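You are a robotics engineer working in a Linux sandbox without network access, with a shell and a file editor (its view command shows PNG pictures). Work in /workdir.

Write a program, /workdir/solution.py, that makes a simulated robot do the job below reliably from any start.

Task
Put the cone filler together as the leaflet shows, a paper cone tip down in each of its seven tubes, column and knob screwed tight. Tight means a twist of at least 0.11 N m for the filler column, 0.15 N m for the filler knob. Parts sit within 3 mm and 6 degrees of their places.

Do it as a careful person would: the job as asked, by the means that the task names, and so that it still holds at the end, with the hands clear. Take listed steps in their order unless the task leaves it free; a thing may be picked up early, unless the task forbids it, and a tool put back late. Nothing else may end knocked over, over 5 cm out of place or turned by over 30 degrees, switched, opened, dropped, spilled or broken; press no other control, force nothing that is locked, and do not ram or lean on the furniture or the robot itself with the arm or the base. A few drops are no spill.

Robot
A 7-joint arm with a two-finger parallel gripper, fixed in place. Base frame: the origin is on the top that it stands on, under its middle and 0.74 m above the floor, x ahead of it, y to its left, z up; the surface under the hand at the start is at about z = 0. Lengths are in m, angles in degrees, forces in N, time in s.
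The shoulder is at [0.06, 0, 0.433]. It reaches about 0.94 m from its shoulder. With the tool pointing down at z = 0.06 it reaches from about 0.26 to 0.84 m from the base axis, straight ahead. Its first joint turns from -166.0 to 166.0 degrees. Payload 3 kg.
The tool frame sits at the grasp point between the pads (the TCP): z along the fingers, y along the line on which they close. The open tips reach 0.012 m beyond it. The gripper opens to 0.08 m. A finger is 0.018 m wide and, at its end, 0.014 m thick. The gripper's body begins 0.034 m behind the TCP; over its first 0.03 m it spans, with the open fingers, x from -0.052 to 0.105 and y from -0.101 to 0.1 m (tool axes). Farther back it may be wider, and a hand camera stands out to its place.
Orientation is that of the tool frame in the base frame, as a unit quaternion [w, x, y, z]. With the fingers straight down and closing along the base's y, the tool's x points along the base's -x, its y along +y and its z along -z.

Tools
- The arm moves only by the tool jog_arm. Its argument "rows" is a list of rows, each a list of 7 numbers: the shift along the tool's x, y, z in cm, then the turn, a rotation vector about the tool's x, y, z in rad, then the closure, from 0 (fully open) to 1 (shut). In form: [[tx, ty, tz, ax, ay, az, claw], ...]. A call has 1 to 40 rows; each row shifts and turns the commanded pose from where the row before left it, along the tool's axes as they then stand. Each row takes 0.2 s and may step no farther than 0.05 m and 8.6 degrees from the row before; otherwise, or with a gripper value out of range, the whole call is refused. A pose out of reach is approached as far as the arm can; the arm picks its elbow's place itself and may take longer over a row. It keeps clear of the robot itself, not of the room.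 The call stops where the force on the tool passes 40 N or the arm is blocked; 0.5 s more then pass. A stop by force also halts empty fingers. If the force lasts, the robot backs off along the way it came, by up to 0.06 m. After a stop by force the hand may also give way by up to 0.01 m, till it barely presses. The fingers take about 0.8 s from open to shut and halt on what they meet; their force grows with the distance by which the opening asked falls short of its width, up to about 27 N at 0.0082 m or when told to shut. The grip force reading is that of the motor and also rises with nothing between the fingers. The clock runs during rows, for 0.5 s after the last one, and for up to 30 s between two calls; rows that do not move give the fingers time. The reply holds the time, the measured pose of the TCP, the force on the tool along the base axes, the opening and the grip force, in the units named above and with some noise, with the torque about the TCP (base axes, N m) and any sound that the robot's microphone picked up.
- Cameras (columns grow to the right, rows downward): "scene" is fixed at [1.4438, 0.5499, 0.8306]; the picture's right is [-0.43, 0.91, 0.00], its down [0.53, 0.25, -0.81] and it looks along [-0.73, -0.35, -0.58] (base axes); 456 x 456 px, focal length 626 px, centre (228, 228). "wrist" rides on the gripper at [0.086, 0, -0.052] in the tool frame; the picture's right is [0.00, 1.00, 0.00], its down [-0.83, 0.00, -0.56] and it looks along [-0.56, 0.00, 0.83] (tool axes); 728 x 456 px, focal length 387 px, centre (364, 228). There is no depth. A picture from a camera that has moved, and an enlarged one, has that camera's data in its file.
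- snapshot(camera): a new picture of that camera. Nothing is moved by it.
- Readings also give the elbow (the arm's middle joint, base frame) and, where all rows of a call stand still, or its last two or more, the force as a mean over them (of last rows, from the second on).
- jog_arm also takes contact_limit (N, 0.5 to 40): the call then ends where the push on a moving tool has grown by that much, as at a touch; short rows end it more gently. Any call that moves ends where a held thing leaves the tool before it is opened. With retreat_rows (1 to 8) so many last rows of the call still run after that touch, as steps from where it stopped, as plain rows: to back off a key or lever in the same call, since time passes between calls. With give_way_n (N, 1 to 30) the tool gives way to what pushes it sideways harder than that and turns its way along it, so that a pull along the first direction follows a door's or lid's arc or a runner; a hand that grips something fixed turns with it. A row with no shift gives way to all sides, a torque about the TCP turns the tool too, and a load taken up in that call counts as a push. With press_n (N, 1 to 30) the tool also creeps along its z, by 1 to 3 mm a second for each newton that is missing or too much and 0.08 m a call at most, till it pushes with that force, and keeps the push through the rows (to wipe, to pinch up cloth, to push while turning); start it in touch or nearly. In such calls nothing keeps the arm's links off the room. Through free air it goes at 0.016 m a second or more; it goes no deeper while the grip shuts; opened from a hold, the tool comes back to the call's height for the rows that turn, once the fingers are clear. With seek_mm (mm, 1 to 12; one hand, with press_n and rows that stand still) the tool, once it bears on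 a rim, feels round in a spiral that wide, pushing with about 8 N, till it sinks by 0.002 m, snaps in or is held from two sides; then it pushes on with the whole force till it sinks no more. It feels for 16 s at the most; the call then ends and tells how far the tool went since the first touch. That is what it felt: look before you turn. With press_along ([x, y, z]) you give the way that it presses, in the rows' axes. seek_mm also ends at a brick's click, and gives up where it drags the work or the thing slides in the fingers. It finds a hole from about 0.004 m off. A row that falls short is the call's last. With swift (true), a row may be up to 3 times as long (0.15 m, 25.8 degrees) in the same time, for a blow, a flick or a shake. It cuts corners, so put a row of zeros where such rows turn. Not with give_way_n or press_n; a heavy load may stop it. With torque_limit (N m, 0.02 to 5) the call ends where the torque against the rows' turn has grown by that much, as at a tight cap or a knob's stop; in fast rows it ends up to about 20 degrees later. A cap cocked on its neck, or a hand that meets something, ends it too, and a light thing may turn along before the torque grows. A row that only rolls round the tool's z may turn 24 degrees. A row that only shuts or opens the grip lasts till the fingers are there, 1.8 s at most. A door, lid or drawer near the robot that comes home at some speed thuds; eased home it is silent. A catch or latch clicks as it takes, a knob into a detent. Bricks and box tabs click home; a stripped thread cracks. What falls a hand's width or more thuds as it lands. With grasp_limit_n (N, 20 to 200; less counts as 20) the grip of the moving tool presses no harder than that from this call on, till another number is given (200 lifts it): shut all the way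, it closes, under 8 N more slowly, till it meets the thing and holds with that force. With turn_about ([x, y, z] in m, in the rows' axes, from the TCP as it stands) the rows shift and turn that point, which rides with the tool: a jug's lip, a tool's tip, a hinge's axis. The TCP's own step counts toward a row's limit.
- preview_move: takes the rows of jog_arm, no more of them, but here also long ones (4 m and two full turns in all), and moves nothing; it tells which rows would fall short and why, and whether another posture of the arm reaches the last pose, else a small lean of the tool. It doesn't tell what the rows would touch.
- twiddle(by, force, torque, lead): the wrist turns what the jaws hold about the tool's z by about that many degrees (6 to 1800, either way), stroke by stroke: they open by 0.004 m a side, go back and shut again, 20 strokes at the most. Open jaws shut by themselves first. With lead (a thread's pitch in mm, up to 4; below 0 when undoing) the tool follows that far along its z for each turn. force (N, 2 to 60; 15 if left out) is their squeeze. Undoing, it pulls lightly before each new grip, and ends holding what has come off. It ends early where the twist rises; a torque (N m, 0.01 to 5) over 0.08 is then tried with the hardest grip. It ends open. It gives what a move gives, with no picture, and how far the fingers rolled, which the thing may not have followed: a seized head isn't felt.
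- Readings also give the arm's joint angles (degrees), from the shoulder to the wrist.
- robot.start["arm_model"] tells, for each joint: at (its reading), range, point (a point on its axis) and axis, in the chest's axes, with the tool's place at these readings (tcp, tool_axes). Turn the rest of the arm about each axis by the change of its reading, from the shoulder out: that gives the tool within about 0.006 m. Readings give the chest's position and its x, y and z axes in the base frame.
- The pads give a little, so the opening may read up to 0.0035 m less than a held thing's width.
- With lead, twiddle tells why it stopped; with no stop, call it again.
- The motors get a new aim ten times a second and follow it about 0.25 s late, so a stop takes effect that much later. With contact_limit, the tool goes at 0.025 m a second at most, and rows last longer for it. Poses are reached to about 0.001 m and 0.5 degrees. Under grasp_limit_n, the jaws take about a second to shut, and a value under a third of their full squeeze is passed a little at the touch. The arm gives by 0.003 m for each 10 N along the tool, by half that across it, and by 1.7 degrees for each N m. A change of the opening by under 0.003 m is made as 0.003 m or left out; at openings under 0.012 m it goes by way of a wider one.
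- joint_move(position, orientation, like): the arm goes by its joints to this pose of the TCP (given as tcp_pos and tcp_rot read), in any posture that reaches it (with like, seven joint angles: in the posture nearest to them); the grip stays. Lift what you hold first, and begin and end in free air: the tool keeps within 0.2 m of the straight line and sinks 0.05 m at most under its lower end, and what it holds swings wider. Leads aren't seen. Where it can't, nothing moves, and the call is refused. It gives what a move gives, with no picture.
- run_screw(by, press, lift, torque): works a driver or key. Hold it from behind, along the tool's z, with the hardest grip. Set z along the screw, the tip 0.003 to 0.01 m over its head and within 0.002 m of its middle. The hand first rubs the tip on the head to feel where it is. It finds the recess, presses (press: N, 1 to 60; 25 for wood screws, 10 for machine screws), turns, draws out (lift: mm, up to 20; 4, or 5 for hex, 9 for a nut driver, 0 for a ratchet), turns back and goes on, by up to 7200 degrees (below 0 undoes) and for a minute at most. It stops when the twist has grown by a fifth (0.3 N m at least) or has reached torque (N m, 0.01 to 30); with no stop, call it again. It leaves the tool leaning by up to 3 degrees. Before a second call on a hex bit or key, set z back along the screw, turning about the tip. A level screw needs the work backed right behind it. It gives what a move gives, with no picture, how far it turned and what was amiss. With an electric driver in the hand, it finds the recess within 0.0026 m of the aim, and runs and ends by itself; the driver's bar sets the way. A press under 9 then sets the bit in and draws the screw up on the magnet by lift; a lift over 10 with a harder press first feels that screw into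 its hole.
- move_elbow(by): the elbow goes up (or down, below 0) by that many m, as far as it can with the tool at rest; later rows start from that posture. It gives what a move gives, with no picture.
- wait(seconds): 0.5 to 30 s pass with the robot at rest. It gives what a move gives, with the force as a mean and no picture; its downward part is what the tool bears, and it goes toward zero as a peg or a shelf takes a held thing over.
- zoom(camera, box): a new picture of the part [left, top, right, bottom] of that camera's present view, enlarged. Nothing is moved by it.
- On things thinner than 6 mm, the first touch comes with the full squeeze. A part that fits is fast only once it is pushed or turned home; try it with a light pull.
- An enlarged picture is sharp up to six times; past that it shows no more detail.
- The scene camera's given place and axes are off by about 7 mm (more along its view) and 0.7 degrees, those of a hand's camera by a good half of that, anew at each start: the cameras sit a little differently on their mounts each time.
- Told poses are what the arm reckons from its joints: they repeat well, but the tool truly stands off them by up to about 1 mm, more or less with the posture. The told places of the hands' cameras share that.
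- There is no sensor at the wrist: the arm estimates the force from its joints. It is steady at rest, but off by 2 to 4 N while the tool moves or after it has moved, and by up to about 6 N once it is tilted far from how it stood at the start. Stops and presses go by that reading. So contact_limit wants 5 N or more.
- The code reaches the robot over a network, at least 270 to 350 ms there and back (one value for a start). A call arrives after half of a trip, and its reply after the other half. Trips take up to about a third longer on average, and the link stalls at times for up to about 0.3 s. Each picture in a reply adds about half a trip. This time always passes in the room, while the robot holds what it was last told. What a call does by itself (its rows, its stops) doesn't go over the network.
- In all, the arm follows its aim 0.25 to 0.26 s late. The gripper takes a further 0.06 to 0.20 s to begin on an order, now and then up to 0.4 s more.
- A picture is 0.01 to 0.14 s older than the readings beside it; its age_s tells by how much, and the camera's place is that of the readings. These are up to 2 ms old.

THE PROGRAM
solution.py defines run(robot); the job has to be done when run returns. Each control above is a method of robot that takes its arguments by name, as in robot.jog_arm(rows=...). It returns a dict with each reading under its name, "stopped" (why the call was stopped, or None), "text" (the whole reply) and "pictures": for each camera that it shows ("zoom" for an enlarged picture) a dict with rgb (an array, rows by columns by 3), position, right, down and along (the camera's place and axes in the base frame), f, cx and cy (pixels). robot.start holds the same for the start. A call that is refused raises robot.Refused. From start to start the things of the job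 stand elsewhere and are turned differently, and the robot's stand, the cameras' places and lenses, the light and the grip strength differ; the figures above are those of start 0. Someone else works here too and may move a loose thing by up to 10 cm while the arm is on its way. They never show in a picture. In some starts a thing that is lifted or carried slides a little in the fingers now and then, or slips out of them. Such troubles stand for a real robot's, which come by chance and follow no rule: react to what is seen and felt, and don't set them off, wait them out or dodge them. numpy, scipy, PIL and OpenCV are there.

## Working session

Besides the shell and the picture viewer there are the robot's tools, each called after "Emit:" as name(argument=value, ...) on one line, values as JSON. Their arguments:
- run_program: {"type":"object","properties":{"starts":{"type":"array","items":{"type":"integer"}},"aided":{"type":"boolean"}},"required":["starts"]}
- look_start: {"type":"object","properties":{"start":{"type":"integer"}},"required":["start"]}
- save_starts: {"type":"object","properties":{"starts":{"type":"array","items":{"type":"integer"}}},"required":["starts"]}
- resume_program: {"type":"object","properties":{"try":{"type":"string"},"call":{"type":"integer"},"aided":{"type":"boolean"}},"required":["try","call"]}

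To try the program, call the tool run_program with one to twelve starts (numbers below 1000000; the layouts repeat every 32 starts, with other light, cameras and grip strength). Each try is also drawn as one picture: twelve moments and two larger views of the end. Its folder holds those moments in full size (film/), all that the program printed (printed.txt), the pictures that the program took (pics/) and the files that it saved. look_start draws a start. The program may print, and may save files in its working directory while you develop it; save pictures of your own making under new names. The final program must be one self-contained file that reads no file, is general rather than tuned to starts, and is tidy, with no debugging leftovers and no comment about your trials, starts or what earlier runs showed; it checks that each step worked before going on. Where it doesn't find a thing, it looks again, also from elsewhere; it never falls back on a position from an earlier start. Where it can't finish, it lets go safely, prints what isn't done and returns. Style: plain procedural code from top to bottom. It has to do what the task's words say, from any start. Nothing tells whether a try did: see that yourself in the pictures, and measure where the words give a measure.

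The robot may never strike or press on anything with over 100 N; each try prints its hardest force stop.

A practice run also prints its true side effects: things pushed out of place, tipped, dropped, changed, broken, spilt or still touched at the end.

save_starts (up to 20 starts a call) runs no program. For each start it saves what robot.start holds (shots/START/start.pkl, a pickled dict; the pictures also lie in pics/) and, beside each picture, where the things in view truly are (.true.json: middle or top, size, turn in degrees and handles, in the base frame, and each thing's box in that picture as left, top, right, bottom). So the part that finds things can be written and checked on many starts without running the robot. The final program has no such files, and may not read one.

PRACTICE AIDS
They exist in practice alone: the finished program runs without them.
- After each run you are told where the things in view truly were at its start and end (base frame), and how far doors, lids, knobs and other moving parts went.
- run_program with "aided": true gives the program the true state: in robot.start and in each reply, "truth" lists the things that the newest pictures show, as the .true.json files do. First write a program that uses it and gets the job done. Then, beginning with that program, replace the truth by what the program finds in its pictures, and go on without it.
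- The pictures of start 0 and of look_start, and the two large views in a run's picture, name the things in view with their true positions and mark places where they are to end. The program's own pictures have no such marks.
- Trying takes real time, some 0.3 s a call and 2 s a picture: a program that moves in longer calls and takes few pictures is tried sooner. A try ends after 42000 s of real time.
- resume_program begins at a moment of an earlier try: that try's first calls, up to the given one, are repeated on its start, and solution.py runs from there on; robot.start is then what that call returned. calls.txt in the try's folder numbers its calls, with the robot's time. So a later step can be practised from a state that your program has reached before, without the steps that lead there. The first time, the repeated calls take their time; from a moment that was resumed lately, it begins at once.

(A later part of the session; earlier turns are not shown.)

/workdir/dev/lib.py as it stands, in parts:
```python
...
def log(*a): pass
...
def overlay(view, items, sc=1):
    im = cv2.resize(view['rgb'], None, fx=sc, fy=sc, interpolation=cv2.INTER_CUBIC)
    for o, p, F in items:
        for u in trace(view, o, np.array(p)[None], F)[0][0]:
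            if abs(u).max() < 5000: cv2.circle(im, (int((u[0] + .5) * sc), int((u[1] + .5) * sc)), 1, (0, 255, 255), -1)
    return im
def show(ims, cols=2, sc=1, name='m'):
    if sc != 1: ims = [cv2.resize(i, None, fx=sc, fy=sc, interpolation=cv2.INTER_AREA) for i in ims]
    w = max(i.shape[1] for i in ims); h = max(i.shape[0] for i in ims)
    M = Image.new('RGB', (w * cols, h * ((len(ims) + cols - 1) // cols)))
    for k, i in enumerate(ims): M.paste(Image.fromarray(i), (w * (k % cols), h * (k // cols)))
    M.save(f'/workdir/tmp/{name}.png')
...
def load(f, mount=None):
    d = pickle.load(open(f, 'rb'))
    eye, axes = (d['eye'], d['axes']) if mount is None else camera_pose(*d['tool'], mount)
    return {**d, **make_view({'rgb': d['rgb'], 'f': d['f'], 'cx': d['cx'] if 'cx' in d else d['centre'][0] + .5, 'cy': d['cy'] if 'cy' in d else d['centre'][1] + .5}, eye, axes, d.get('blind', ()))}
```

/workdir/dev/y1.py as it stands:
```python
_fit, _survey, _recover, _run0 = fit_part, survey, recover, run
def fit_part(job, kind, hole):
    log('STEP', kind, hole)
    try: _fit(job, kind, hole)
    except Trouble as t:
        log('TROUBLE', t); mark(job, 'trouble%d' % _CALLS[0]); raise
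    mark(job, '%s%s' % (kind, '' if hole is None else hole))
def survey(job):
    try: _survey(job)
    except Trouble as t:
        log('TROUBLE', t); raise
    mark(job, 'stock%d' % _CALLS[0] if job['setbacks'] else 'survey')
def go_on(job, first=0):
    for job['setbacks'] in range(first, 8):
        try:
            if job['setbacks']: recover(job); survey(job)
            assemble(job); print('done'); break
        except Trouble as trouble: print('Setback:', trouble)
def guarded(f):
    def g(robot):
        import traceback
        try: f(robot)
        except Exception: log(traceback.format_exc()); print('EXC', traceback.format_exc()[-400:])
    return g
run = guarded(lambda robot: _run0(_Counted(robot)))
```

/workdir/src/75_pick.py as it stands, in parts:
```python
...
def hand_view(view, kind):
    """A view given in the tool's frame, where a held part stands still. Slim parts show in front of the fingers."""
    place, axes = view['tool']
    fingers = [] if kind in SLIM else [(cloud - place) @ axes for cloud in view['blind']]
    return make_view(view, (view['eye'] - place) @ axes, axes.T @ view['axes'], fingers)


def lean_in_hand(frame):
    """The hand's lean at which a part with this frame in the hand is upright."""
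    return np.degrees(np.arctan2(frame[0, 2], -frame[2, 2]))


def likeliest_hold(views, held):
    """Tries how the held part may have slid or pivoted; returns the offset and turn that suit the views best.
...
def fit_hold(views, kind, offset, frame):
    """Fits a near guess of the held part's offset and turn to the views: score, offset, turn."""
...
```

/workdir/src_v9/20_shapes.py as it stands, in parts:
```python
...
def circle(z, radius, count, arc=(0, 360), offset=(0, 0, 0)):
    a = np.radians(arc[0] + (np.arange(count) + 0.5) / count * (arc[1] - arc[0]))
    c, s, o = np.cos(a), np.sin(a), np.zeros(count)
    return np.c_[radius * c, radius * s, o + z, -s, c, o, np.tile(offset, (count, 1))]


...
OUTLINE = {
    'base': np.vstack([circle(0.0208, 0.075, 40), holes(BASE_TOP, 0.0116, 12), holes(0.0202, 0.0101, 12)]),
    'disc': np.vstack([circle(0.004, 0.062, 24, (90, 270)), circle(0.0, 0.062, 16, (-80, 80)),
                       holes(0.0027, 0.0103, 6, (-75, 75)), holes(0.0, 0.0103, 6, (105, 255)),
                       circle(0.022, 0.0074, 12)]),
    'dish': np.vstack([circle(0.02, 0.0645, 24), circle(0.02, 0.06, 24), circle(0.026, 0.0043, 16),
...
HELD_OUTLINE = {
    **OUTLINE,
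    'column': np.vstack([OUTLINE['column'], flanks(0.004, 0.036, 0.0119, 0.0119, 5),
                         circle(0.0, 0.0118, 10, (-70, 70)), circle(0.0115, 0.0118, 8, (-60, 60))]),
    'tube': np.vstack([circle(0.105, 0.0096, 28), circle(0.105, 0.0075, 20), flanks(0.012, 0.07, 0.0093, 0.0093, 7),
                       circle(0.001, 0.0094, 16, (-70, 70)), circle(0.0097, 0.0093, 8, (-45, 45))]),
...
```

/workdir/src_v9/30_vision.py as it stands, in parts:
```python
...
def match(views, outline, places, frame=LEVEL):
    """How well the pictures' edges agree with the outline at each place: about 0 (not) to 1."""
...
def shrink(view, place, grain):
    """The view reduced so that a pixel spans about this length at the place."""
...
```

```bash
cd /workdir && grep -E "^(STEP|TROUBLE|filler|mouth|NOT IN|FOOT|FELT|held knob|sight knob|stray|review knob|grips.*|SEATED (knob|dish|column|disc))" runs/061_start107/log.txt | grep -vE "^(grips|mouth (disc|tube)|STEP (tube|cone))" | cut -c1-170 | head -90; grep -h -A12 "grips \[\]" runs/061_start*/log.txt | head -0; grep -h "changed by as much" runs/061*/log.txt | cut -c1-200 | head -20
```

```text
STEP column None
mouth base 0.92 [-0.3, -0.4, -0.1] -0.0
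mouth base 0.91 [-0.3, -0.3, -0.1] -0.0
FOOT [0.4, -0.8, 27.3]
SEATED column 0.59 [-0.2, -0.5, -0.2] -17.6
STEP disc None
filler seen 0.0 0.0
SEATED disc 0.84 [0.1, -0.4, 2.0] -0.0
filler seen 0.62 0.66
filler seen 0.65 0.54
filler seen 0.71 0.59
filler 0.62 [0.8, -0.5, -0.3] 0.1
STEP dish None
filler seen 0.22 0.91
SEATED dish 0.67 [-0.1, 0.1, -0.1] 0.0
STEP knob None
sight knob 0.82 [0.2, -0.8, -0.0] [183.4, -424.9, -0.0]
sight knob 0.85 [0.1, -0.1, -0.0] [183.5, -425.0, -0.0]
held knob 2 score 0.54 moved [-11.2, -0.1, 6.9] turned [-0.  -0.7 -0. ] offset [-24.9, -0.1, 26.7] SLID
mouth dish 0.78 [-0.2, 0.1, -0.8] -0.0
held knob 1 score 0.53 moved [-0.1, 0.1, 0.2] turned [-0. -0. -0.] offset [-25.0, -0.0, 26.9] 
mouth dish 0.64 [-0.2, 0.3, -0.8] 0.1
FOOT [3.5, -3.4, 138.7]
NOT IN
held knob 1 score 0.45 moved [0.0, 0.1, 0.4] turned [-0. -0. -0.] offset [-25.0, 0.1, 27.3] 
mouth dish 0.68 [-2.0, 5.0, -0.4] -0.3
FOOT [1.7, -3.9, 138.9]
NOT IN
held knob 1 score 0.65 moved [-1.3, -0.2, -1.4] turned [ 0. -3.  0.] offset [-26.4, -0.1, 26.0] 
mouth dish 0.33 [-2.0, 5.2, 1.3] -5.8
TROUBLE the filler is not where it was
filler 0.65 [-3.0, 10.5, -0.1] 2.9
STEP knob None
held knob 1 score 0.58 moved [-0.0, 0.1, 0.1] turned [ 0. -0.  0.] offset [-26.4, 0.0, 26.0] 
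mouth dish 0.56 [-0.1, -0.1, -0.7] 0.1
FOOT [1.8, -2.7, 139.1]
NOT IN
held knob 1 score 0.63 moved [0.2, 0.1, 0.6] turned [0. 0. 0.] offset [-26.2, 0.1, 26.6] 
mouth dish 0.66 [-3.7, 4.5, -0.9] -1.0
FOOT [3.3, -1.0, 138.8]
NOT IN
held knob 1 score 0.46 moved [-0.1, -0.1, 0.1] turned [ 0. -0.  0.] offset [-26.3, 0.0, 26.7] 
mouth dish 0.31 [-2.5, 5.8, -0.9] 8.9
TROUBLE the filler is not where it was
held knob 1 score 0.49 moved [-0.0, -0.0, 0.0] turned [ 0. -0.  0.] offset [-26.3, 0.0, 26.7] 
filler 0.68 [-6.1, 9.8, 0.1] -0.5
review knob None 0.34 [2.5, -0.5, 11.0]
stray knob 0.9 [182.3, -422.6, 12.5] False
STEP knob None
sight knob 0.78 [0.2, -0.2, -0.0] [182.5, -422.8, -0.0]
sight knob 0.05 [0.1, 0.0, -0.0] [182.5, -422.8, -0.0]
TROUBLE the knob is not where it was
filler 0.37 [-4.5, 0.6, -0.5] -2.4
review knob None 0.3 [-2.0, 1.5, 13.0]
stray knob 0.9 [141.7, -381.8, 12.5] False
STEP knob None
sight knob 0.79 [-0.5, -0.2, -0.0] [141.3, -381.9, -0.0]
sight knob 0.84 [0.8, -0.6, -0.0] [142.1, -382.5, -0.0]
held knob 2 score 0.51 moved [-9.8, -0.4, 6.2] turned [ 0.  -0.7  0. ] offset [-24.2, -0.4, 25.9] SLID
mouth dish 0.76 [4.2, -0.4, -0.9] 2.4
held knob 1 score 0.52 moved [0.2, -0.0, -0.2] turned [0. 0. 0.] offset [-24.0, -0.4, 25.7] 
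mouth dish 0.58 [4.7, -0.6, -0.6] 2.3
FOOT [-1.4, -2.9, 140.2]
NOT IN
held knob 1 score 0.58 moved [-1.5, 0.3, 1.6] turned [-0.  -1.5 -0. ] offset [-25.5, -0.1, 27.3] 
mouth dish 0.7 [3.7, 4.7, -0.6] 1.1
FOOT [-4.9, -1.6, 139.6]
NOT IN
held knob 2 score 0.53 moved [-2.7, 0.3, -1.3] turned [  0.  -10.5   0. ] offset [-28.2, 0.1, 26.0] SLID
mouth dish 0.52 [-2.2, 6.1, -0.1] 0.4
FOOT [2.3, 1.4, 132.6]
NOT IN
TROUBLE the knob would not go in
filler 0.66 [-1.9, 8.9, -0.3] 1.9
STEP knob None
held knob 1 score 0.63 moved [0.1, -0.1, -0.2] turned [0. 0. 0.] offset [-28.1, 0.1, 25.8] 
mouth dish 0.46 [-0.2, 0.1, -1.0] -0.0
FOOT [3.4, -3.6, 139.6]
NOT IN
held knob 1 score 0.57 moved [1.5, 0.1, 0.9] turned [-0.   2.2 -0. ] offset [-26.6, 0.1, 26.6] 
mouth dish 0.47 [0.8, 0.4, -0.5] 0.4
FOOT [0.3, -2.6, 139.8]
NOT IN
held knob 1 score 0.64 moved [1.5, 0.4, 0.2] turned [-0.  0. -0.] offset [-25.1, 0.5, 26.8] 
mouth dish 0.56 [0.8, 4.3, -0.4] -0.2
FOOT [-0.7, -2.2, 141.2]
NOT IN
held knob 1 score 0.66 moved [0.3, 0.1, -0.2] turned [-0.  0. -0.] offset [-24.8, 0.6, 26.6] 
mouth dish 0.51 [0.3, 4.8, -0.8] 0.1
FOOT [-1.1, -3.4, 142.8]
  #60 jog_ t130 [428.2, -119.1, 159.1, 89.8, 0.4] q [-19, 11, 1, 158, -2, 11, -106] F [6.9, -0.8, -4.1] M [0.04, 0.33, 0.06] w 0.007 33.5 NOT stopped in row 7: the force on the tool changed by as much
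  #62 jog_ t133 [428.4, -119.8, 159.0, 89.8, -0.0] q [-20, 11, 2, 157, -2, 11, -107] F [2.7, 0.4, -0.7] M [0.0, 0.2, -0.06] w 0.007 32.6 NOT stopped in row 4: the force on the tool changed by as much 
  #105 jog_ t296 [429.1, -120.2, 136.6, -42.5, 41.7] q [-19, 29, -4, 128, 16, 64, 6] F [0.6, -0.3, 0.4] M [0.01, 0.19, 0.2] w 0.0292 33.0 NOT stopped in row 9: the force on the tool changed by as much
  #107 jog_ t298 [429.7, -120.6, 136.2, -42.5, 41.7] q [-19, 29, -4, 128, 16, 64, 6] F [-0.6, 2.4, 0.6] M [-0.24, -0.11, 0.35] w 0.0292 32.9 NOT stopped in row 3: the force on the tool changed by as m
  #133 jog_ t361 [457.0, -85.9, 120.0, 11.4, 28.3] q [5, 27, -13, 134, -5, 46, -15] F [2.0, 1.3, -0.8] M [-0.35, 0.48, 0.12] w 0.0179 32.8 NOT stopped in row 3: the force on the tool changed by as muc
  #135 jog_ t363 [456.9, -85.8, 120.0, 11.5, 28.3] q [5, 27, -13, 134, -5, 46, -15] F [0.5, -0.5, -0.7] M [-0.02, 0.28, -0.07] w 0.0179 32.6 NOT stopped in row 2: the force on the tool changed by as m
  #210 jog_ t505 [387.8, -132.8, 120.6, -106.4, 34.7] q [-78, 27, 42, 153, 38, 24, 33] F [1.2, 1.5, 0.9] M [-0.22, 0.04, 0.34] w 0.0187 33.1 NOT stopped in row 3: the force on the tool changed by as m
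  #482 jog_ t972 [428.3, -119.2, 172.2, 42.0, 21.1] q [-4, 12, -10, 149, -27, 35, -31] F [2.1, 0.2, -1.6] M [-0.14, 0.46, -0.08] w 0.0303 33.5 NOT stopped in row 4: the force on the tool changed by as
  #484 jog_ t975 [428.6, -119.4, 172.2, 41.9, 21.0] q [-4, 12, -10, 149, -27, 35, -31] F [0.9, 0.8, 0.0] M [-0.28, 0.41, -0.09] w 0.0303 33.1 NOT stopped in row 4: the force on the tool changed by as 
  #56 jog_ t115 [27.6, -447.4, 124.8, 1.7, 0.3] q [-105, 24, 8, 144, -15, 13, -84] F [-1.0, -0.2, -3.1] M [-0.01, -0.26, -0.12] w 0.0133 34.4 NOT stopped in row 7: the force on the tool changed by as 
  #58 jog_ t117 [27.6, -447.8, 124.8, 2.2, -0.0] q [-105, 24, 8, 144, -15, 13, -85] F [-0.8, 0.9, 0.7] M [-0.03, -0.1, -0.05] w 0.0133 34.1 NOT stopped in row 4: the force on the tool changed by as mu
  #671 jog_ t1347 [16.7, -408.0, 180.2, -0.6, 45.2] q [-55, 18, -28, 145, -58, 45, -30] F [-0.5, -0.8, 2.6] M [0.27, -0.44, -0.09] w 0.03 34.5 NOT stopped in row 7: the force on the tool changed by as
  #673 jog_ t1349 [16.6, -407.4, 179.9, -0.1, 45.2] q [-55, 17, -28, 145, -59, 44, -29] F [-1.1, -0.6, 3.0] M [0.23, -0.43, -0.09] w 0.03 33.9 NOT stopped in row 2: the force on the tool changed by as
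  #724 jog_ t1462 [14.0, -411.8, 170.0, -0.8, 0.0] q [-94, 12, -2, 153, 2, 16, -97] F [-1.0, -0.9, 1.0] M [0.17, -0.32, 0.04] w 0.0306 34.0 NOT stopped in row 4: the force on the tool changed by as mu
  #726 jog_ t1465 [14.6, -411.6, 169.8, -0.2, 0.5] q [-94, 12, -2, 153, 0, 15, -96] F [-1.1, -1.6, 0.0] M [0.06, -0.14, -0.01] w 0.0306 33.8 NOT stopped in row 3: the force on the tool changed by as m
  #54 jog_ t108 [428.2, -120.2, 124.5, 77.8, 0.5] q [-5, 19, -8, 155, 22, 6, -112] F [-0.8, 0.8, -2.7] M [-0.29, -0.24, 0.09] w 0.0134 24.5 NOT stopped in row 7: the force on the tool changed by as mu
  #56 jog_ t110 [427.9, -120.5, 124.6, 77.8, 0.4] q [-5, 19, -8, 155, 22, 6, -112] F [-0.2, 1.1, -0.7] M [-0.21, -0.16, 0.24] w 0.0134 23.8 NOT stopped in row 4: the force on the tool changed by as mu
  #266 jog_ t539 [453.2, -154.9, 168.0, 26.8, 49.2] q [-2, 30, -8, 123, -25, 71, -20] F [-1.9, -2.0, 0.0] M [0.39, -0.03, 0.13] w 0.0185 24.4 NOT stopped in row 3: the force on the tool changed by as 
  #464 jog_ t884 [428.6, -120.3, 172.3, 41.8, 20.7] q [-2, 12, -12, 149, -26, 35, -32] F [-2.7, 0.7, 1.2] M [-0.03, -0.24, 0.1] w 0.0308 22.8 NOT stopped in row 5: the force on the tool changed by as 
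  #466 jog_ t887 [429.0, -119.8, 172.6, 41.7, 20.7] q [-2, 12, -12, 149, -26, 35, -32] F [-1.6, -2.4, 2.0] M [0.17, -0.07, -0.04] w 0.0308 23.6 NOT stopped in row 3: the force on the tool changed by a
```

```bash
cd /workdir && grep -h -E "held (knob|disc|dish).*SLID" runs/0[2-6]*/log.txt | cut -c1-110 | head -30; echo; grep -h "held knob" runs/061_start{102,98,108}/log.txt | cut -c1-110; grep -n -B6 "held knob 2" runs/061_start107/log.txt | grep look | head -3; grep -B12 "held knob" runs/061_start{102,98,108}/log.txt | grep -E "look"; cat > dev/l5.py <<'E'
from lib import *
ims=[]
for run,k in eval(sys.argv[1]):
    v=load(f'/workdir/runs/{run}/%03d_look.pkl'%k); held=[p for p in v['parts'] if p['state']=='held'][0]
    hv=hand_view(v,'knob'); O=HELD_OUTLINE['knob']; c=[shrink(hv,np.zeros(3),0.0005)]
    al=np.arange(-0.004,0.018,0.001); offs=held['offset']-np.outer(al,held['turn'][:,2])
    print(run,k,round(lean_in_hand(held['turn'])),match(c,O,offs,held['turn']).round(2))
    for o in (offs[4],offs[17]):
        im=overlay(hv,[(O,o,held['turn'])],2); ims.append(im[480:912,500:960])
show(ims,4,0.9)
E
```

```text
held disc before 0.50 best 0.72 final 0.72 moved [0.4, 0.1, 1.5] turned [-0.1  0.2 -0.3] offset [0.4, 0.1, 20.
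held knob 1 score 0.74 moved [2.3, -0.0, -1.5] turned [ 0.   0.1 -0. ] offset [2.0, -0.0, 18.7] SLID
held knob 2 score 0.76 moved [-2.2, -0.2, 2.1] turned [-0.  -7.5 -0. ] offset [-0.2, -0.2, 20.8] SLID
held dish 2 score 0.42 moved [-6.5, -0.1, -5.2] turned [  3.3 -24.7  -5. ] offset [-16.6, 0.2, 20.2] SLID
held knob 1 score 0.83 moved [1.9, -0.2, -1.8] turned [ 0.  -0.7 -0. ] offset [2.1, -0.2, 18.3] SLID
held knob 2 score 0.71 moved [-2.5, 0.4, 2.9] turned [-0.1 -2.2 -0. ] offset [-0.2, 0.1, 21.0] SLID
held dish 2 score 0.76 moved [-2.1, -0.1, 3.6] turned [ 27.7  -0.4 -39.4] offset [-17.9, -0.1, 27.4] SLID
held knob 2 score 0.37 moved [-8.2, 0.5, 1.6] turned [-0.   0.7 -0. ] offset [-8.6, 0.5, 21.2] SLID
held knob 2 score 0.54 moved [-11.2, -0.1, 6.9] turned [-0.  -0.7 -0. ] offset [-24.9, -0.1, 26.7] SLID
held knob 2 score 0.51 moved [-9.8, -0.4, 6.2] turned [ 0.  -0.7  0. ] offset [-24.2, -0.4, 25.9] SLID
held knob 2 score 0.53 moved [-2.7, 0.3, -1.3] turned [  0.  -10.5   0. ] offset [-28.2, 0.1, 26.0] SLID

held knob 1 score 0.80 moved [0.1, -0.3, -0.3] turned [-0.  0. -0.] offset [-7.7, -0.3, 20.8] 
held knob 1 score 0.72 moved [0.1, 0.1, 0.1] turned [-0. -0. -0.] offset [-13.6, 0.1, 19.8] 
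held knob 1 score 0.35 moved [0.1, -0.3, -0.4] turned [-0.   0.1 -0. ] offset [-7.8, -0.3, 20.6] 
837-  look 98
840-  look 99
1080-  look 136
runs/061_start102/log.txt-  look 100
runs/061_start102/log.txt-  look 101
runs/061_start98/log.txt-  look 97
runs/061_start98/log.txt-  look 98
runs/061_start108/log.txt-  look 97
runs/061_start108/log.txt-  look 98
```

```bash
cd /workdir && for s in 102 98 108; do grep -B3 "held knob" runs/061_start$s/log.txt | grep look; done; grep -h "held knob" runs/05[67]*/log.txt | awk '{print $5}' | sort -n | tr '\n' ' '; cd dev && python3 l5.py "[('061_start107',98),('061_start107',99),('061_start107',136),('061_start98',99),('061_start108',99),('061_start102',102)]" 2>&1 | tail -20
```

```text
  look 101
  look 98
  look 98
0.25 0.25 0.28 0.29 0.30 0.31 0.31 0.33 0.54 0.55 0.57 0.63 0.67 0.70 0.72 0.72 0.74 0.74 0.77 0.79 0.80 0.82 061_start107 98 35 [0.26 0.29 0.3  0.3  0.26 0.26 0.26 0.24 0.25 0.26 0.3  0.33 0.37 0.38
 0.42 0.37 0.31 0.31 0.25 0.23 0.23 0.24]
061_start107 99 35 [0.25 0.28 0.27 0.29 0.24 0.27 0.25 0.27 0.29 0.3  0.32 0.31 0.32 0.3
 0.3  0.26 0.19 0.18 0.11 0.1  0.09 0.12]
061_start107 136 35 [0.23 0.26 0.32 0.32 0.25 0.29 0.3  0.33 0.36 0.34 0.37 0.41 0.42 0.42
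 0.42 0.38 0.35 0.33 0.32 0.29 0.28 0.25]
Traceback (most recent call last):
  File "/workdir/dev/l5.py", line 4, in <module>
    v=load(f'/workdir/runs/{run}/%03d_look.pkl'%k); held=[p for p in v['parts'] if p['state']=='held'][0]
                                                         ~~~~~~~~~~~~~~~~~~~~~~~~~~~~~~~~~~~~~~~~~~~~~^^^
IndexError: list index out of range
```

View /workdir/tmp/m.png

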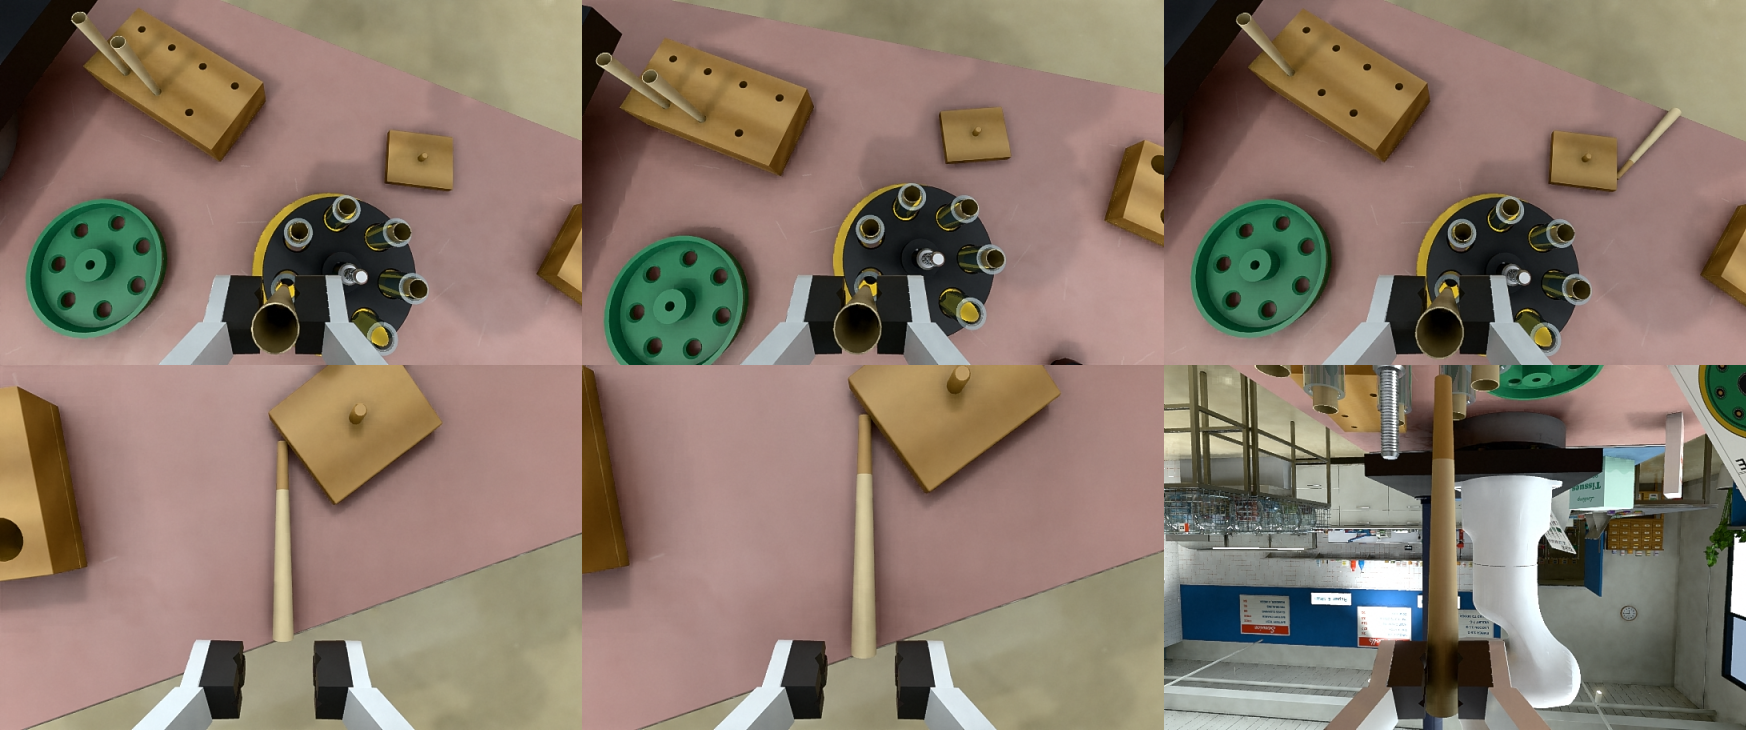

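```bash
cd /workdir && for f in runs/057*/log.txt; do echo $f $(grep -B3 "held knob" $f | grep -E "look|held" | cut -c1-24 | tr '\n' ' '); done; cd dev && python3 l5.py "[('061_start107',98),('061_start107',136),('061_start98',98),('061_start108',98),('061_start102',101)]" 2>&1 | tail -20
```

```text
runs/057_start106/log.txt look 98 held knob 1 score 0.25 m
runs/057_start139/log.txt look 98 held knob 1 score 0.57 m
runs/057_start141/log.txt
runs/057_start143/log.txt look 98 held knob 1 score 0.31 m
runs/057_start164/log.txt look 128 held knob 1 score 0.30 m
runs/057_start168/log.txt look 124 held knob 1 score 0.67 m
runs/057_start34/log.txt look 99 held knob 1 score 0.33 m
runs/057_start37/log.txt look 150 held knob 1 score 0.77 m
runs/057_start41/log.txt look 99 held knob 1 score 0.80 m
runs/057_start47/log.txt look 123 held knob 1 score 0.79 m
runs/057_start70/log.txt look 112 held knob 1 score 0.72 m
runs/057_start99/log.txt look 98 held knob 1 score 0.63 m
061_start107 98 35 [0.26 0.29 0.3  0.3  0.26 0.26 0.26 0.24 0.25 0.26 0.3  0.33 0.37 0.38
 0.42 0.37 0.31 0.31 0.25 0.23 0.23 0.24]
061_start107 136 35 [0.23 0.26 0.32 0.32 0.25 0.29 0.3  0.33 0.36 0.34 0.37 0.41 0.42 0.42
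 0.42 0.38 0.35 0.33 0.32 0.29 0.28 0.25]
061_start98 98 35 [0.39 0.47 0.55 0.7  0.73 0.7  0.6  0.47 0.32 0.25 0.22 0.25 0.27 0.29
 0.28 0.28 0.26 0.28 0.31 0.32 0.31 0.3 ]
061_start108 98 21 [0.14 0.24 0.28 0.33 0.27 0.24 0.22 0.16 0.15 0.13 0.09 0.04 0.03 0.03
 0.04 0.07 0.07 0.08 0.09 0.08 0.11 0.14]
061_start102 101 21 [0.12 0.22 0.58 0.75 0.75 0.64 0.31 0.2  0.16 0.18 0.18 0.15 0.1  0.04
 0.03 0.06 0.05 0.1  0.15 0.15 0.14 0.15]
```

View /workdir/tmp/m.png

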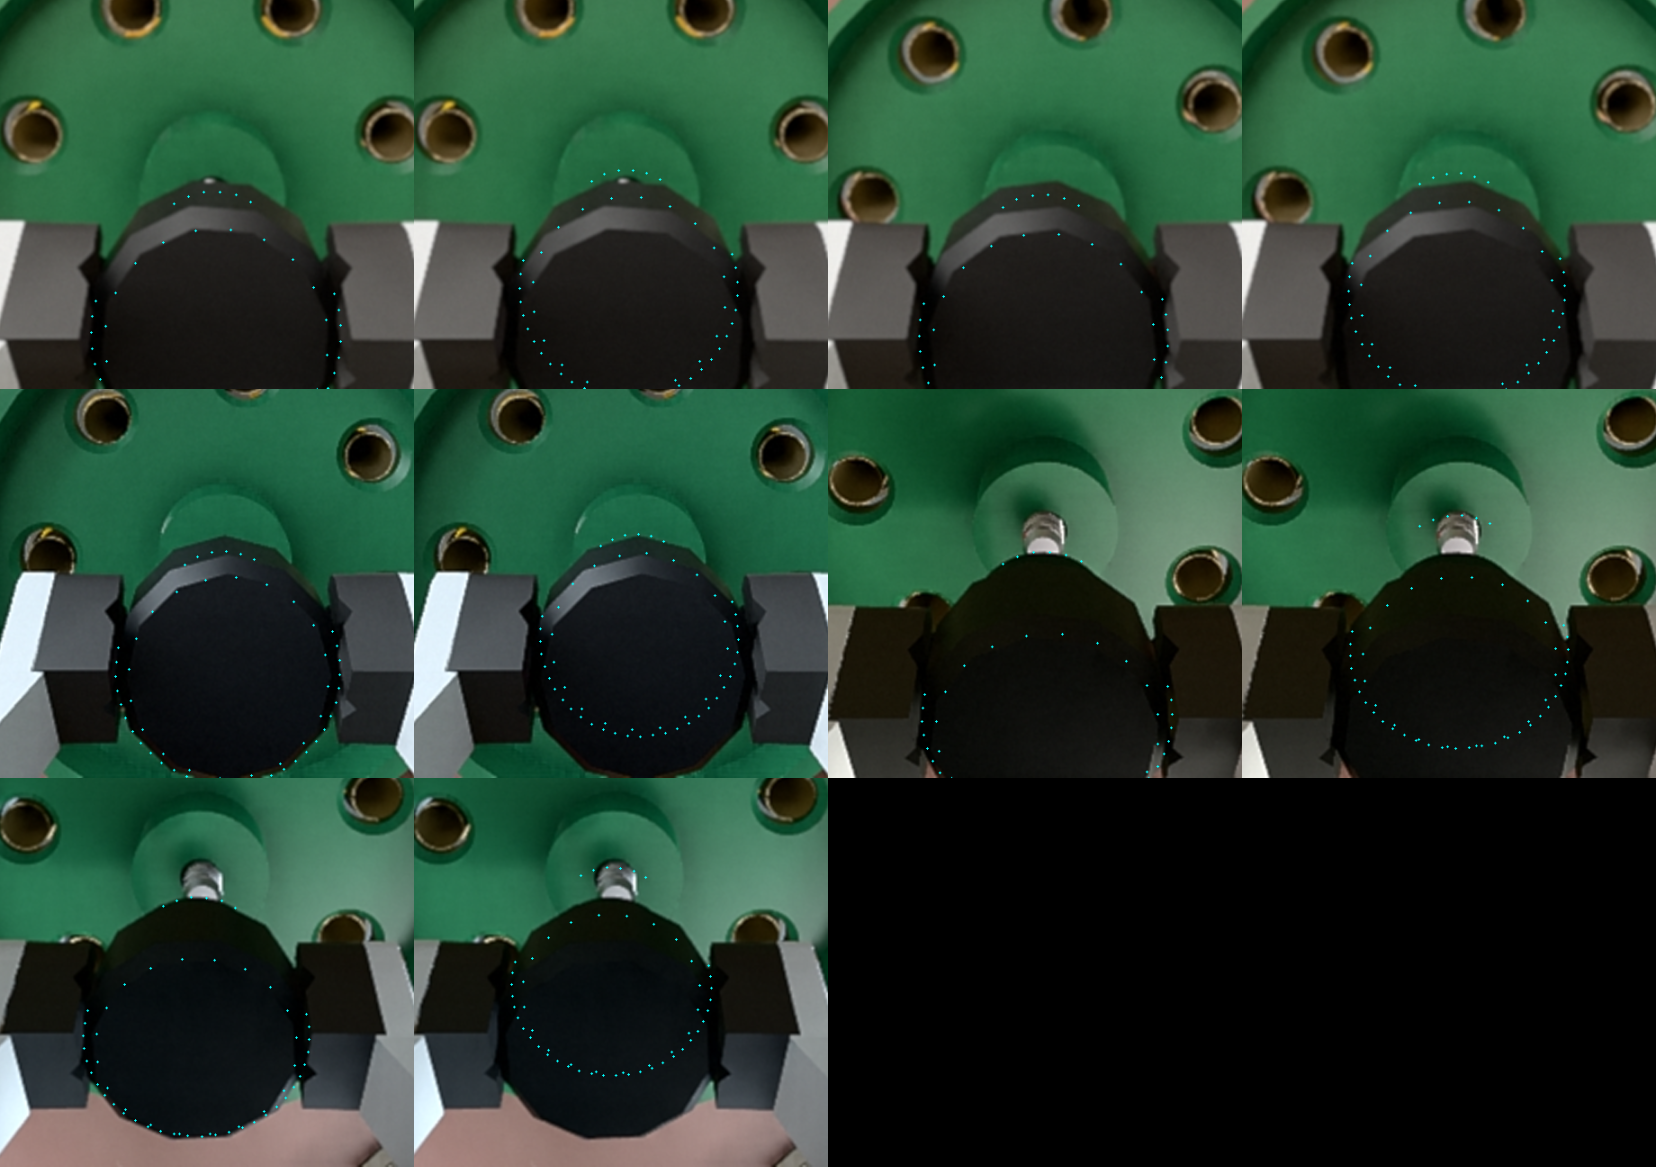

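```bash
cd /workdir/dev && cat > l6.py <<'E'
from lib import *
import re
from multiprocessing import Pool
K=OUTLINE['knob']
V={'old':K,
 'a':np.vstack([K,circle(0.012,0.0157,16,(-60,60))]),
 'b':np.vstack([circle(0.023, 0.0157, 12, (130, 230)), circle(0.025, 0.0137, 8,(-60,60)),circle(0.0, 0.011, 8, (-40, 40)),circle(0.012,0.0157,20,(-60,60))]),
 'c':np.vstack([circle(0.023, 0.0157, 12, (130, 230)), circle(0.025, 0.0137, 8,(-60,60)),circle(0.0, 0.011, 8, (-40, 40)),circle(0.012,0.0157,20,(-60,60)),circle(0.023, 0.0157, 8, (-60, 60))]),
 'd':np.vstack([circle(0.023, 0.0157, 12, (130, 230)), circle(0.025, 0.0137, 8,(-60,60)),circle(0.0, 0.011, 8, (-40, 40)),circle(0.011,0.0157,20,(-60,60))]),
 'e':np.vstack([circle(0.023, 0.0157, 12, (130, 230)), circle(0.025, 0.0137, 8,(-60,60)),circle(0.0, 0.011, 8, (-40, 40)),circle(0.013,0.0157,20,(-60,60))])}
cases=[]
for run in sorted(glob.glob('/workdir/runs/05[67]*')+glob.glob('/workdir/runs/061*')):
    k=None
    for l in open(run+'/log.txt'):
        m=re.match(r'  look (\d+)',l)
        if m: k=int(m.group(1))
        if l.startswith('held knob'): cases.append((run,k-('knob 2' in l))); break
cases.append(('/workdir/runs/061_start107',136))
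def one(c):
    v=load(c[0]+'/%03d_look.pkl'%c[1]); held=[p for p in v['parts'] if p['state']=='held'][0]; hv=hand_view(v,'knob'); out=f'{c[0][-8:]} l{lean_in_hand(held["turn"]):3.0f}'
    co=[shrink(hv,np.zeros(3),0.0005)]
    for n,O in V.items():
        HELD_OUTLINE['knob']=O
        al=np.r_[np.arange(-0.012,-0.0029,0.0005),np.arange(0.003,0.016,0.0005)]
        alt=match(co,O,held['offset']-np.outer(al,held['turn'][:,2]),held['turn']).max()
        o,f=likeliest_hold([hv],held); s,o,f=fit_hold([hv],'knob',o,f)
        out+=f' | {n} {match(co,O,held["offset"],held["turn"])[0]:.2f}/{alt:.2f} {np.linalg.norm(o-held["offset"])*1000:4.1f}'
    return out
with Pool(2) as p:
    for o in p.imap(one,cases): print(o)
E
python3 l6.py
```

```text
start106 l  0 | old 0.17/0.20  0.9 | a 0.36/0.20  0.3 | b 0.57/0.26  0.2 | c 0.51/0.22  0.2 | d 0.38/0.26  0.5 | e 0.38/0.26  7.8
start110 l  0 | old 0.69/0.24  0.3 | a 0.63/0.28  0.8 | b 0.61/0.45  0.8 | c 0.64/0.36  0.8 | d 0.68/0.54  0.2 | e 0.50/0.47  0.2
start129 l -0 | old 0.30/0.17  0.6 | a 0.43/0.18  0.6 | b 0.58/0.36  0.7 | c 0.58/0.30  0.4 | d 0.62/0.35  0.5 | e 0.34/0.36  8.2
start139 l  0 | old 0.60/0.23  0.7 | a 0.64/0.25  0.5 | b 0.65/0.28  0.6 | c 0.61/0.21  0.6 | d 0.65/0.28  0.5 | e 0.46/0.28  0.5
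start141 l -0 | old 0.81/0.30  0.5 | a 0.72/0.29  1.5 | b 0.69/0.42  0.8 | c 0.71/0.36  0.5 | d 0.76/0.40  0.6 | e 0.57/0.40  0.5
start143 l -0 | old 0.28/0.15  0.5 | a 0.45/0.23  0.5 | b 0.65/0.44  0.5 | c 0.65/0.38  0.5 | d 0.56/0.41  0.6 | e 0.46/0.44  8.0
start164 l -0 | old 0.24/0.19  0.7 | a 0.44/0.30  0.5 | b 0.62/0.54  0.4 | c 0.64/0.46  0.4 | d 0.48/0.48  0.9 | e 0.44/0.53  7.7
start168 l  0 | old 0.64/0.17  0.4 | a 0.61/0.24  0.9 | b 0.59/0.34  0.9 | c 0.58/0.29  0.5 | d 0.57/0.36  3.1 | e 0.48/0.32  4.2
start174 l -0 | old 0.50/0.19  0.6 | a 0.54/0.20  0.8 | b 0.60/0.25  0.4 | c 0.55/0.21  0.4 | d 0.50/0.26  0.5 | e 0.39/0.25  4.3
_start46 l  0 | old 0.60/0.26  0.6 | a 0.62/0.26  1.2 | b 0.65/0.48  0.5 | c 0.66/0.39  0.5 | d 0.60/0.45  0.6 | e 0.50/0.42  4.1
_start70 l -0 | old 0.45/0.25  1.1 | a 0.36/0.32  4.4 | b 0.20/0.44  4.1 | c 0.17/0.37  5.2 | d 0.25/0.35  3.2 | e 0.18/0.59 10.1
start106 l -0 | old 0.29/0.15  0.4 | a 0.40/0.20  0.7 | b 0.54/0.26  0.8 | c 0.54/0.23  0.8 | d 0.61/0.27  0.5 | e 0.35/0.27  8.2
start139 l  0 | old 0.55/0.15  0.2 | a 0.54/0.18  1.8 | b 0.54/0.34  4.1 | c 0.53/0.25  4.1 | d 0.70/0.34  0.3 | e 0.37/0.33  4.6
start143 l  0 | old 0.28/0.14  0.6 | a 0.42/0.23  0.7 | b 0.62/0.44  0.7 | c 0.64/0.37  0.7 | d 0.56/0.42  0.6 | e 0.43/0.44  6.8
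start164 l -0 | old 0.11/0.18  1.1 | a 0.31/0.30  1.2 | b 0.50/0.53  3.7 | c 0.47/0.46  3.7 | d 0.17/0.23  1.2 | e 0.42/0.53  7.6
start168 l  0 | old 0.62/0.26  0.4 | a 0.58/0.28  0.5 | b 0.55/0.38  0.6 | c 0.55/0.29  0.7 | d 0.52/0.35  0.8 | e 0.45/0.31  0.6
_start34 l -0 | old 0.36/0.15  0.1 | a 0.43/0.17  1.1 | b 0.54/0.32  2.1 | c 0.53/0.27  2.2 | d 0.73/0.32  0.3 | e 0.33/0.31  4.6
_start37 l  0 | old 0.77/0.25  0.2 | a 0.69/0.30  0.8 | b 0.65/0.43  4.5 | c 0.68/0.37  0.1 | d 0.76/0.52  0.2 | e 0.53/0.47  4.5
_start41 l  7 | old 0.73/0.18  0.5 | a 0.70/0.25  0.7 | b 0.69/0.36  1.1 | c 0.69/0.31  1.2 | d 0.59/0.36  1.4 | e 0.62/0.33  1.0
_start47 l -0 | old 0.65/0.19  0.6 | a 0.62/0.20  0.7 | b 0.59/0.34  0.5 | c 0.59/0.29  0.8 | d 0.52/0.35  0.8 | e 0.48/0.25  3.7
_start70 l -0 | old 0.66/0.20  0.7 | a 0.63/0.18  0.6 | b 0.62/0.26  0.6 | c 0.59/0.21  0.7 | d 0.67/0.26  0.2 | e 0.49/0.26  4.0
_start99 l -0 | old 0.61/0.13  0.4 | a 0.49/0.22  5.2 | b 0.43/0.36  5.3 | c 0.42/0.29  5.4 | d 0.54/0.39  2.7 | e 0.40/0.44  4.6
start102 l 21 | old 0.75/0.22  0.4 | a 0.81/0.32  0.4 | b 0.83/0.41  0.5 | c 0.78/0.37  0.5 | d 0.82/0.51  0.5 | e 0.81/0.44  0.6
start107 l 35 | old 0.26/0.42 13.2 | a 0.50/0.49  0.1 | b 0.63/0.62  0.1 | c 0.67/0.62  0.2 | d 0.63/0.66  0.1 | e 0.63/0.62  0.4
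start108 l 21 | old 0.27/0.24  0.5 | a 0.49/0.35  0.4 | b 0.68/0.39  0.4 | c 0.60/0.34  0.4 | d 0.70/0.47  0.4 | e 0.63/0.46  0.5
_start98 l 35 | old 0.73/0.47  0.2 | a 0.79/0.62  0.3 | b 0.81/0.67  0.3 | c 0.79/0.69  0.3 | d 0.81/0.68  0.1 | e 0.80/0.67  0.5
start107 l 35 | old 0.25/0.43 11.9 | a 0.51/0.61  5.3 | b 0.68/0.69  0.6 | c 0.65/0.70  1.9 | d 0.69/0.67  0.4 | e 0.63/0.69  1.3
```

```bash
cd /workdir/dev && python3 - <<'E'
s=open('l6.py').read()
a=s.index("V={"); b=s.index("cases=[]")
s=s[:a]+'''def sides(z,n,a,b): return np.vstack([circle(z,0.0157,n,(a,b)),circle(z,0.0157,n,(-b,-a))])
V={'old':K,
 'f':np.vstack([K,sides(0.012,8,30,70)]),
 'g':np.vstack([K,sides(0.0115,8,25,65),circle(0.023,0.0157,8,(-50,50))]),
 'h':np.vstack([K,sides(0.0115,12,25,65),circle(0.023,0.0157,8,(-50,50)),circle(0,0.011,6,(-40,40))]),
 'i':np.vstack([K,sides(0.0115,12,20,55),circle(0.023,0.0157,12,(-50,50)),circle(0.025,0.0137,6,(-50,50)),circle(0,0.011,6,(-40,40))])}
'''+s[b:]
a=s.index("        al=np.r_"); b=s.index("    return out")
s=s[:a]+'''        out+=f' | {n}'
        for slid in (0,0.004,0.008):
            h={**held,'offset':held['offset']+slid*held['turn'][:,2]}
            o,f=likeliest_hold([hv],h); s,o,f=fit_hold([hv],'knob',o,f)
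            out+=f' {np.linalg.norm(o-held["offset"])*1000:2.0f}'
'''+s[b:]
open('l7.py','w').write(s)
E
python3 l7.py
```

```text
start106 l  0 | old  1  1  1 | f  0  1  1 | g  1  1  1 | h  1  1  1 | i  2  2  2
start110 l  0 | old  0  3  3 | f  1  3  3 | g  1  0  0 | h  1  1  1 | i  1  3  3
start129 l -0 | old  1  0  0 | f  1  1  1 | g  1  0  0 | h  1  1  1 | i  1  2  2
start139 l  0 | old  1  1  1 | f  1  1  1 | g  1  0  0 | h  1  2  2 | i  1  2  2
start141 l -0 | old  1  2  2 | f  1  3  3 | g  1  1  1 | h  1  1  1 | i  1  1  1
start143 l -0 | old  1  1  1 | f  1  0  0 | g  0  0  0 | h  1  0  0 | i  1  1  1
start164 l -0 | old  1  1  1 | f  0  1  1 | g  1  1  1 | h  1  1  1 | i  1  1  1
start168 l  0 | old  0  1  1 | f  1  1  1 | g  0  1  1 | h  1  1  1 | i  1  2  2
start174 l -0 | old  1  1  1 | f  1  1  1 | g  1  1  1 | h  1  1  1 | i  1  1  1
_start46 l  0 | old  1  1  1 | f  1  1  1 | g  1  1  1 | h  1  1  1 | i  1  1  1
_start70 l -0 | old  1  1  1 | f  4  4  4 | g  3  3  3 | h  4  4  4 | i  4  4  4
start106 l -0 | old  0  0  0 | f  1  1  1 | g  1  1  1 | h  1  1  1 | i  1  1  1
start139 l  0 | old  0  0  0 | f  1  1  1 | g  1  1  1 | h  1  1  1 | i  1  1  1
start143 l  0 | old  1  1  1 | f  1  1  1 | g  1  0  0 | h  1  0  0 | i  1  2  2
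start164 l -0 | old  1  1  1 | f  1  1  1 | g  1  1  1 | h  1  1  1 | i  1  1  1
start168 l  0 | old  0  1  1 | f  1  1  1 | g  0  1  1 | h  1  1  1 | i  1  1  1
_start34 l -0 | old  0  0  0 | f  1  1  1 | g  1  1  1 | h  1  1  1 | i  1  1  1
_start37 l  0 | old  0  1  1 | f  1  1  1 | g  1  0  0 | h  1  1  1 | i  1  3  3
_start41 l  7 | old  0  1  1 | f  1  1  1 | g  0  1  1 | h  0  1  1 | i  1  1  1
_start47 l -0 | old  1  1  1 | f  1  1  1 | g  1  1  1 | h  1  1  1 | i  1  1  1
_start70 l -0 | old  1  2  2 | f  1  2  2 | g  1  1  1 | h  1  2  2 | i  2  2  2
_start99 l -0 | old  0  4  4 | f  4  4  4 | g  3  3  3 | h  3  3  3 | i  5  5  5
start102 l 21 | old  0  2  2 | f  0  0  0 | g  0  1  1 | h  0  1  1 | i  0  0  0
start107 l 35 | old 13 13 13 | f  0  5  5 | g  0  5  5 | h  0  1  1 | i  0  1  1
start108 l 21 | old  0  8  8 | f  1  5  5 | g  1  3  3 | h  1  1  1 | i  1  1  1
_start98 l 35 | old  0  0  0 | f  0  0  0 | g  0  0  0 | h  0  0  0 | i  0  0  0
start107 l 35 | old 12 12 12 | f  6  6  6 | g  5  5  5 | h  0  2  2 | i  0  2  2
```

```bash
cd /workdir; ls; ls src dev; wc -l src/*.py; cat dev/mk.py; cat dev/ed.py
```

```text
dev
pics
runs
shots
solution.py
src
src_v1
src_v2
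src_v3
src_v4
src_v5
src_v6
src_v7
src_v8
src_v9
start0
tmp
dev:
c1.py
c2.py
c3.py
c4.py
c5.py
cg.py
dbg.py
e.py
e1.py
e10.py
e11.py
e12.py
e2.py
e3.py
e4.py
e5.py
e6.py
e7.py
e8.py
e9.py
ed.py
g1.py
g2.py
g3.py
g4.py
g5.py
g6.py
g7.py
g8.py
g9.py
geo.py
h1.py
h2.py
h3.py
h4.py
h5.py
h6.py
h7.py
j1.py
j2.py
j3.py
j4.py
k1.py
k2.py
k3.py
k4.py
kin.py
l1.py
l2.py
l3.py
l4.py
l5.py
l6.py
l7.py
lg.sh
lib.py
m1.py
mk.py
mont.py
p1.py
s1.py
s2.py
s3.py
sh.sh
st.py
t.py
t1.py
t2.py
t3.py
t4.py
t5.py
t6.py
t7.py
t8.py
tr.py
v.py
v2.py
x1.py
x10.py
x11.py
x12.py
x13.py
x14.py
x15.py
x16.py
x17.py
x18.py
x19.py
x2.py
x20.py
x21.py
x3.py
x4.py
x5.py
x6.py
x7.py
x8.py
x9.py
xlib.py
y1.py
y2.py
y3.py
y4.py
y5.py
y6.py

src:
10_head.py
20_shapes.py
30_vision.py
40_arm.py
45_room.py
50_motion.py
60_survey.py
70_work.py
75_pick.py
80_place.py
85_stray.py
90_run.py
   46 src/10_head.py
   62 src/20_shapes.py
  156 src/30_vision.py
  120 src/40_arm.py
  102 src/45_room.py
  169 src/50_motion.py
  156 src/60_survey.py
  274 src/70_work.py
  169 src/75_pick.py
  209 src/80_place.py
  120 src/85_stray.py
   95 src/90_run.py
 1678 total
import sys, glob, pickle, zlib, base64
s = ''.join(open(f).read() for f in sorted(glob.glob('/workdir/src/[0-9]*.py'))) + open('/workdir/dev/dbg.py').read() + (open('/workdir/dev/y1.py').read() if sys.argv[1] != 'y1' else '')
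if len(sys.argv) > 2:
    f = glob.glob(f'/workdir/runs/{sys.argv[2]}*/mark_{sys.argv[3]}.pkl')[0]; b = open(f, 'rb').read()
    print(f, 'call', pickle.loads(b)[1]); s += '_STATE = %r\n' % base64.b64encode(zlib.compress(b))
open('/workdir/solution.py', 'w').write(s + open(f'/workdir/dev/{sys.argv[1]}.py').read())
def sub(f, a, b):
    f = '/workdir/src/' + f
    s = open(f).read(); assert s.count(a) == 1, (f, a, s.count(a)); open(f, 'w').write(s.replace(a, b))
def cut(f, a, b, new):
    """replace from the text a up to (not including) the text b"""
    f = '/workdir/src/' + f
    s = open(f).read(); i = s.index(a); j = s.index(b, i + 1) if b else len(s)
    open(f, 'w').write(s[:i] + new + s[j:])
```

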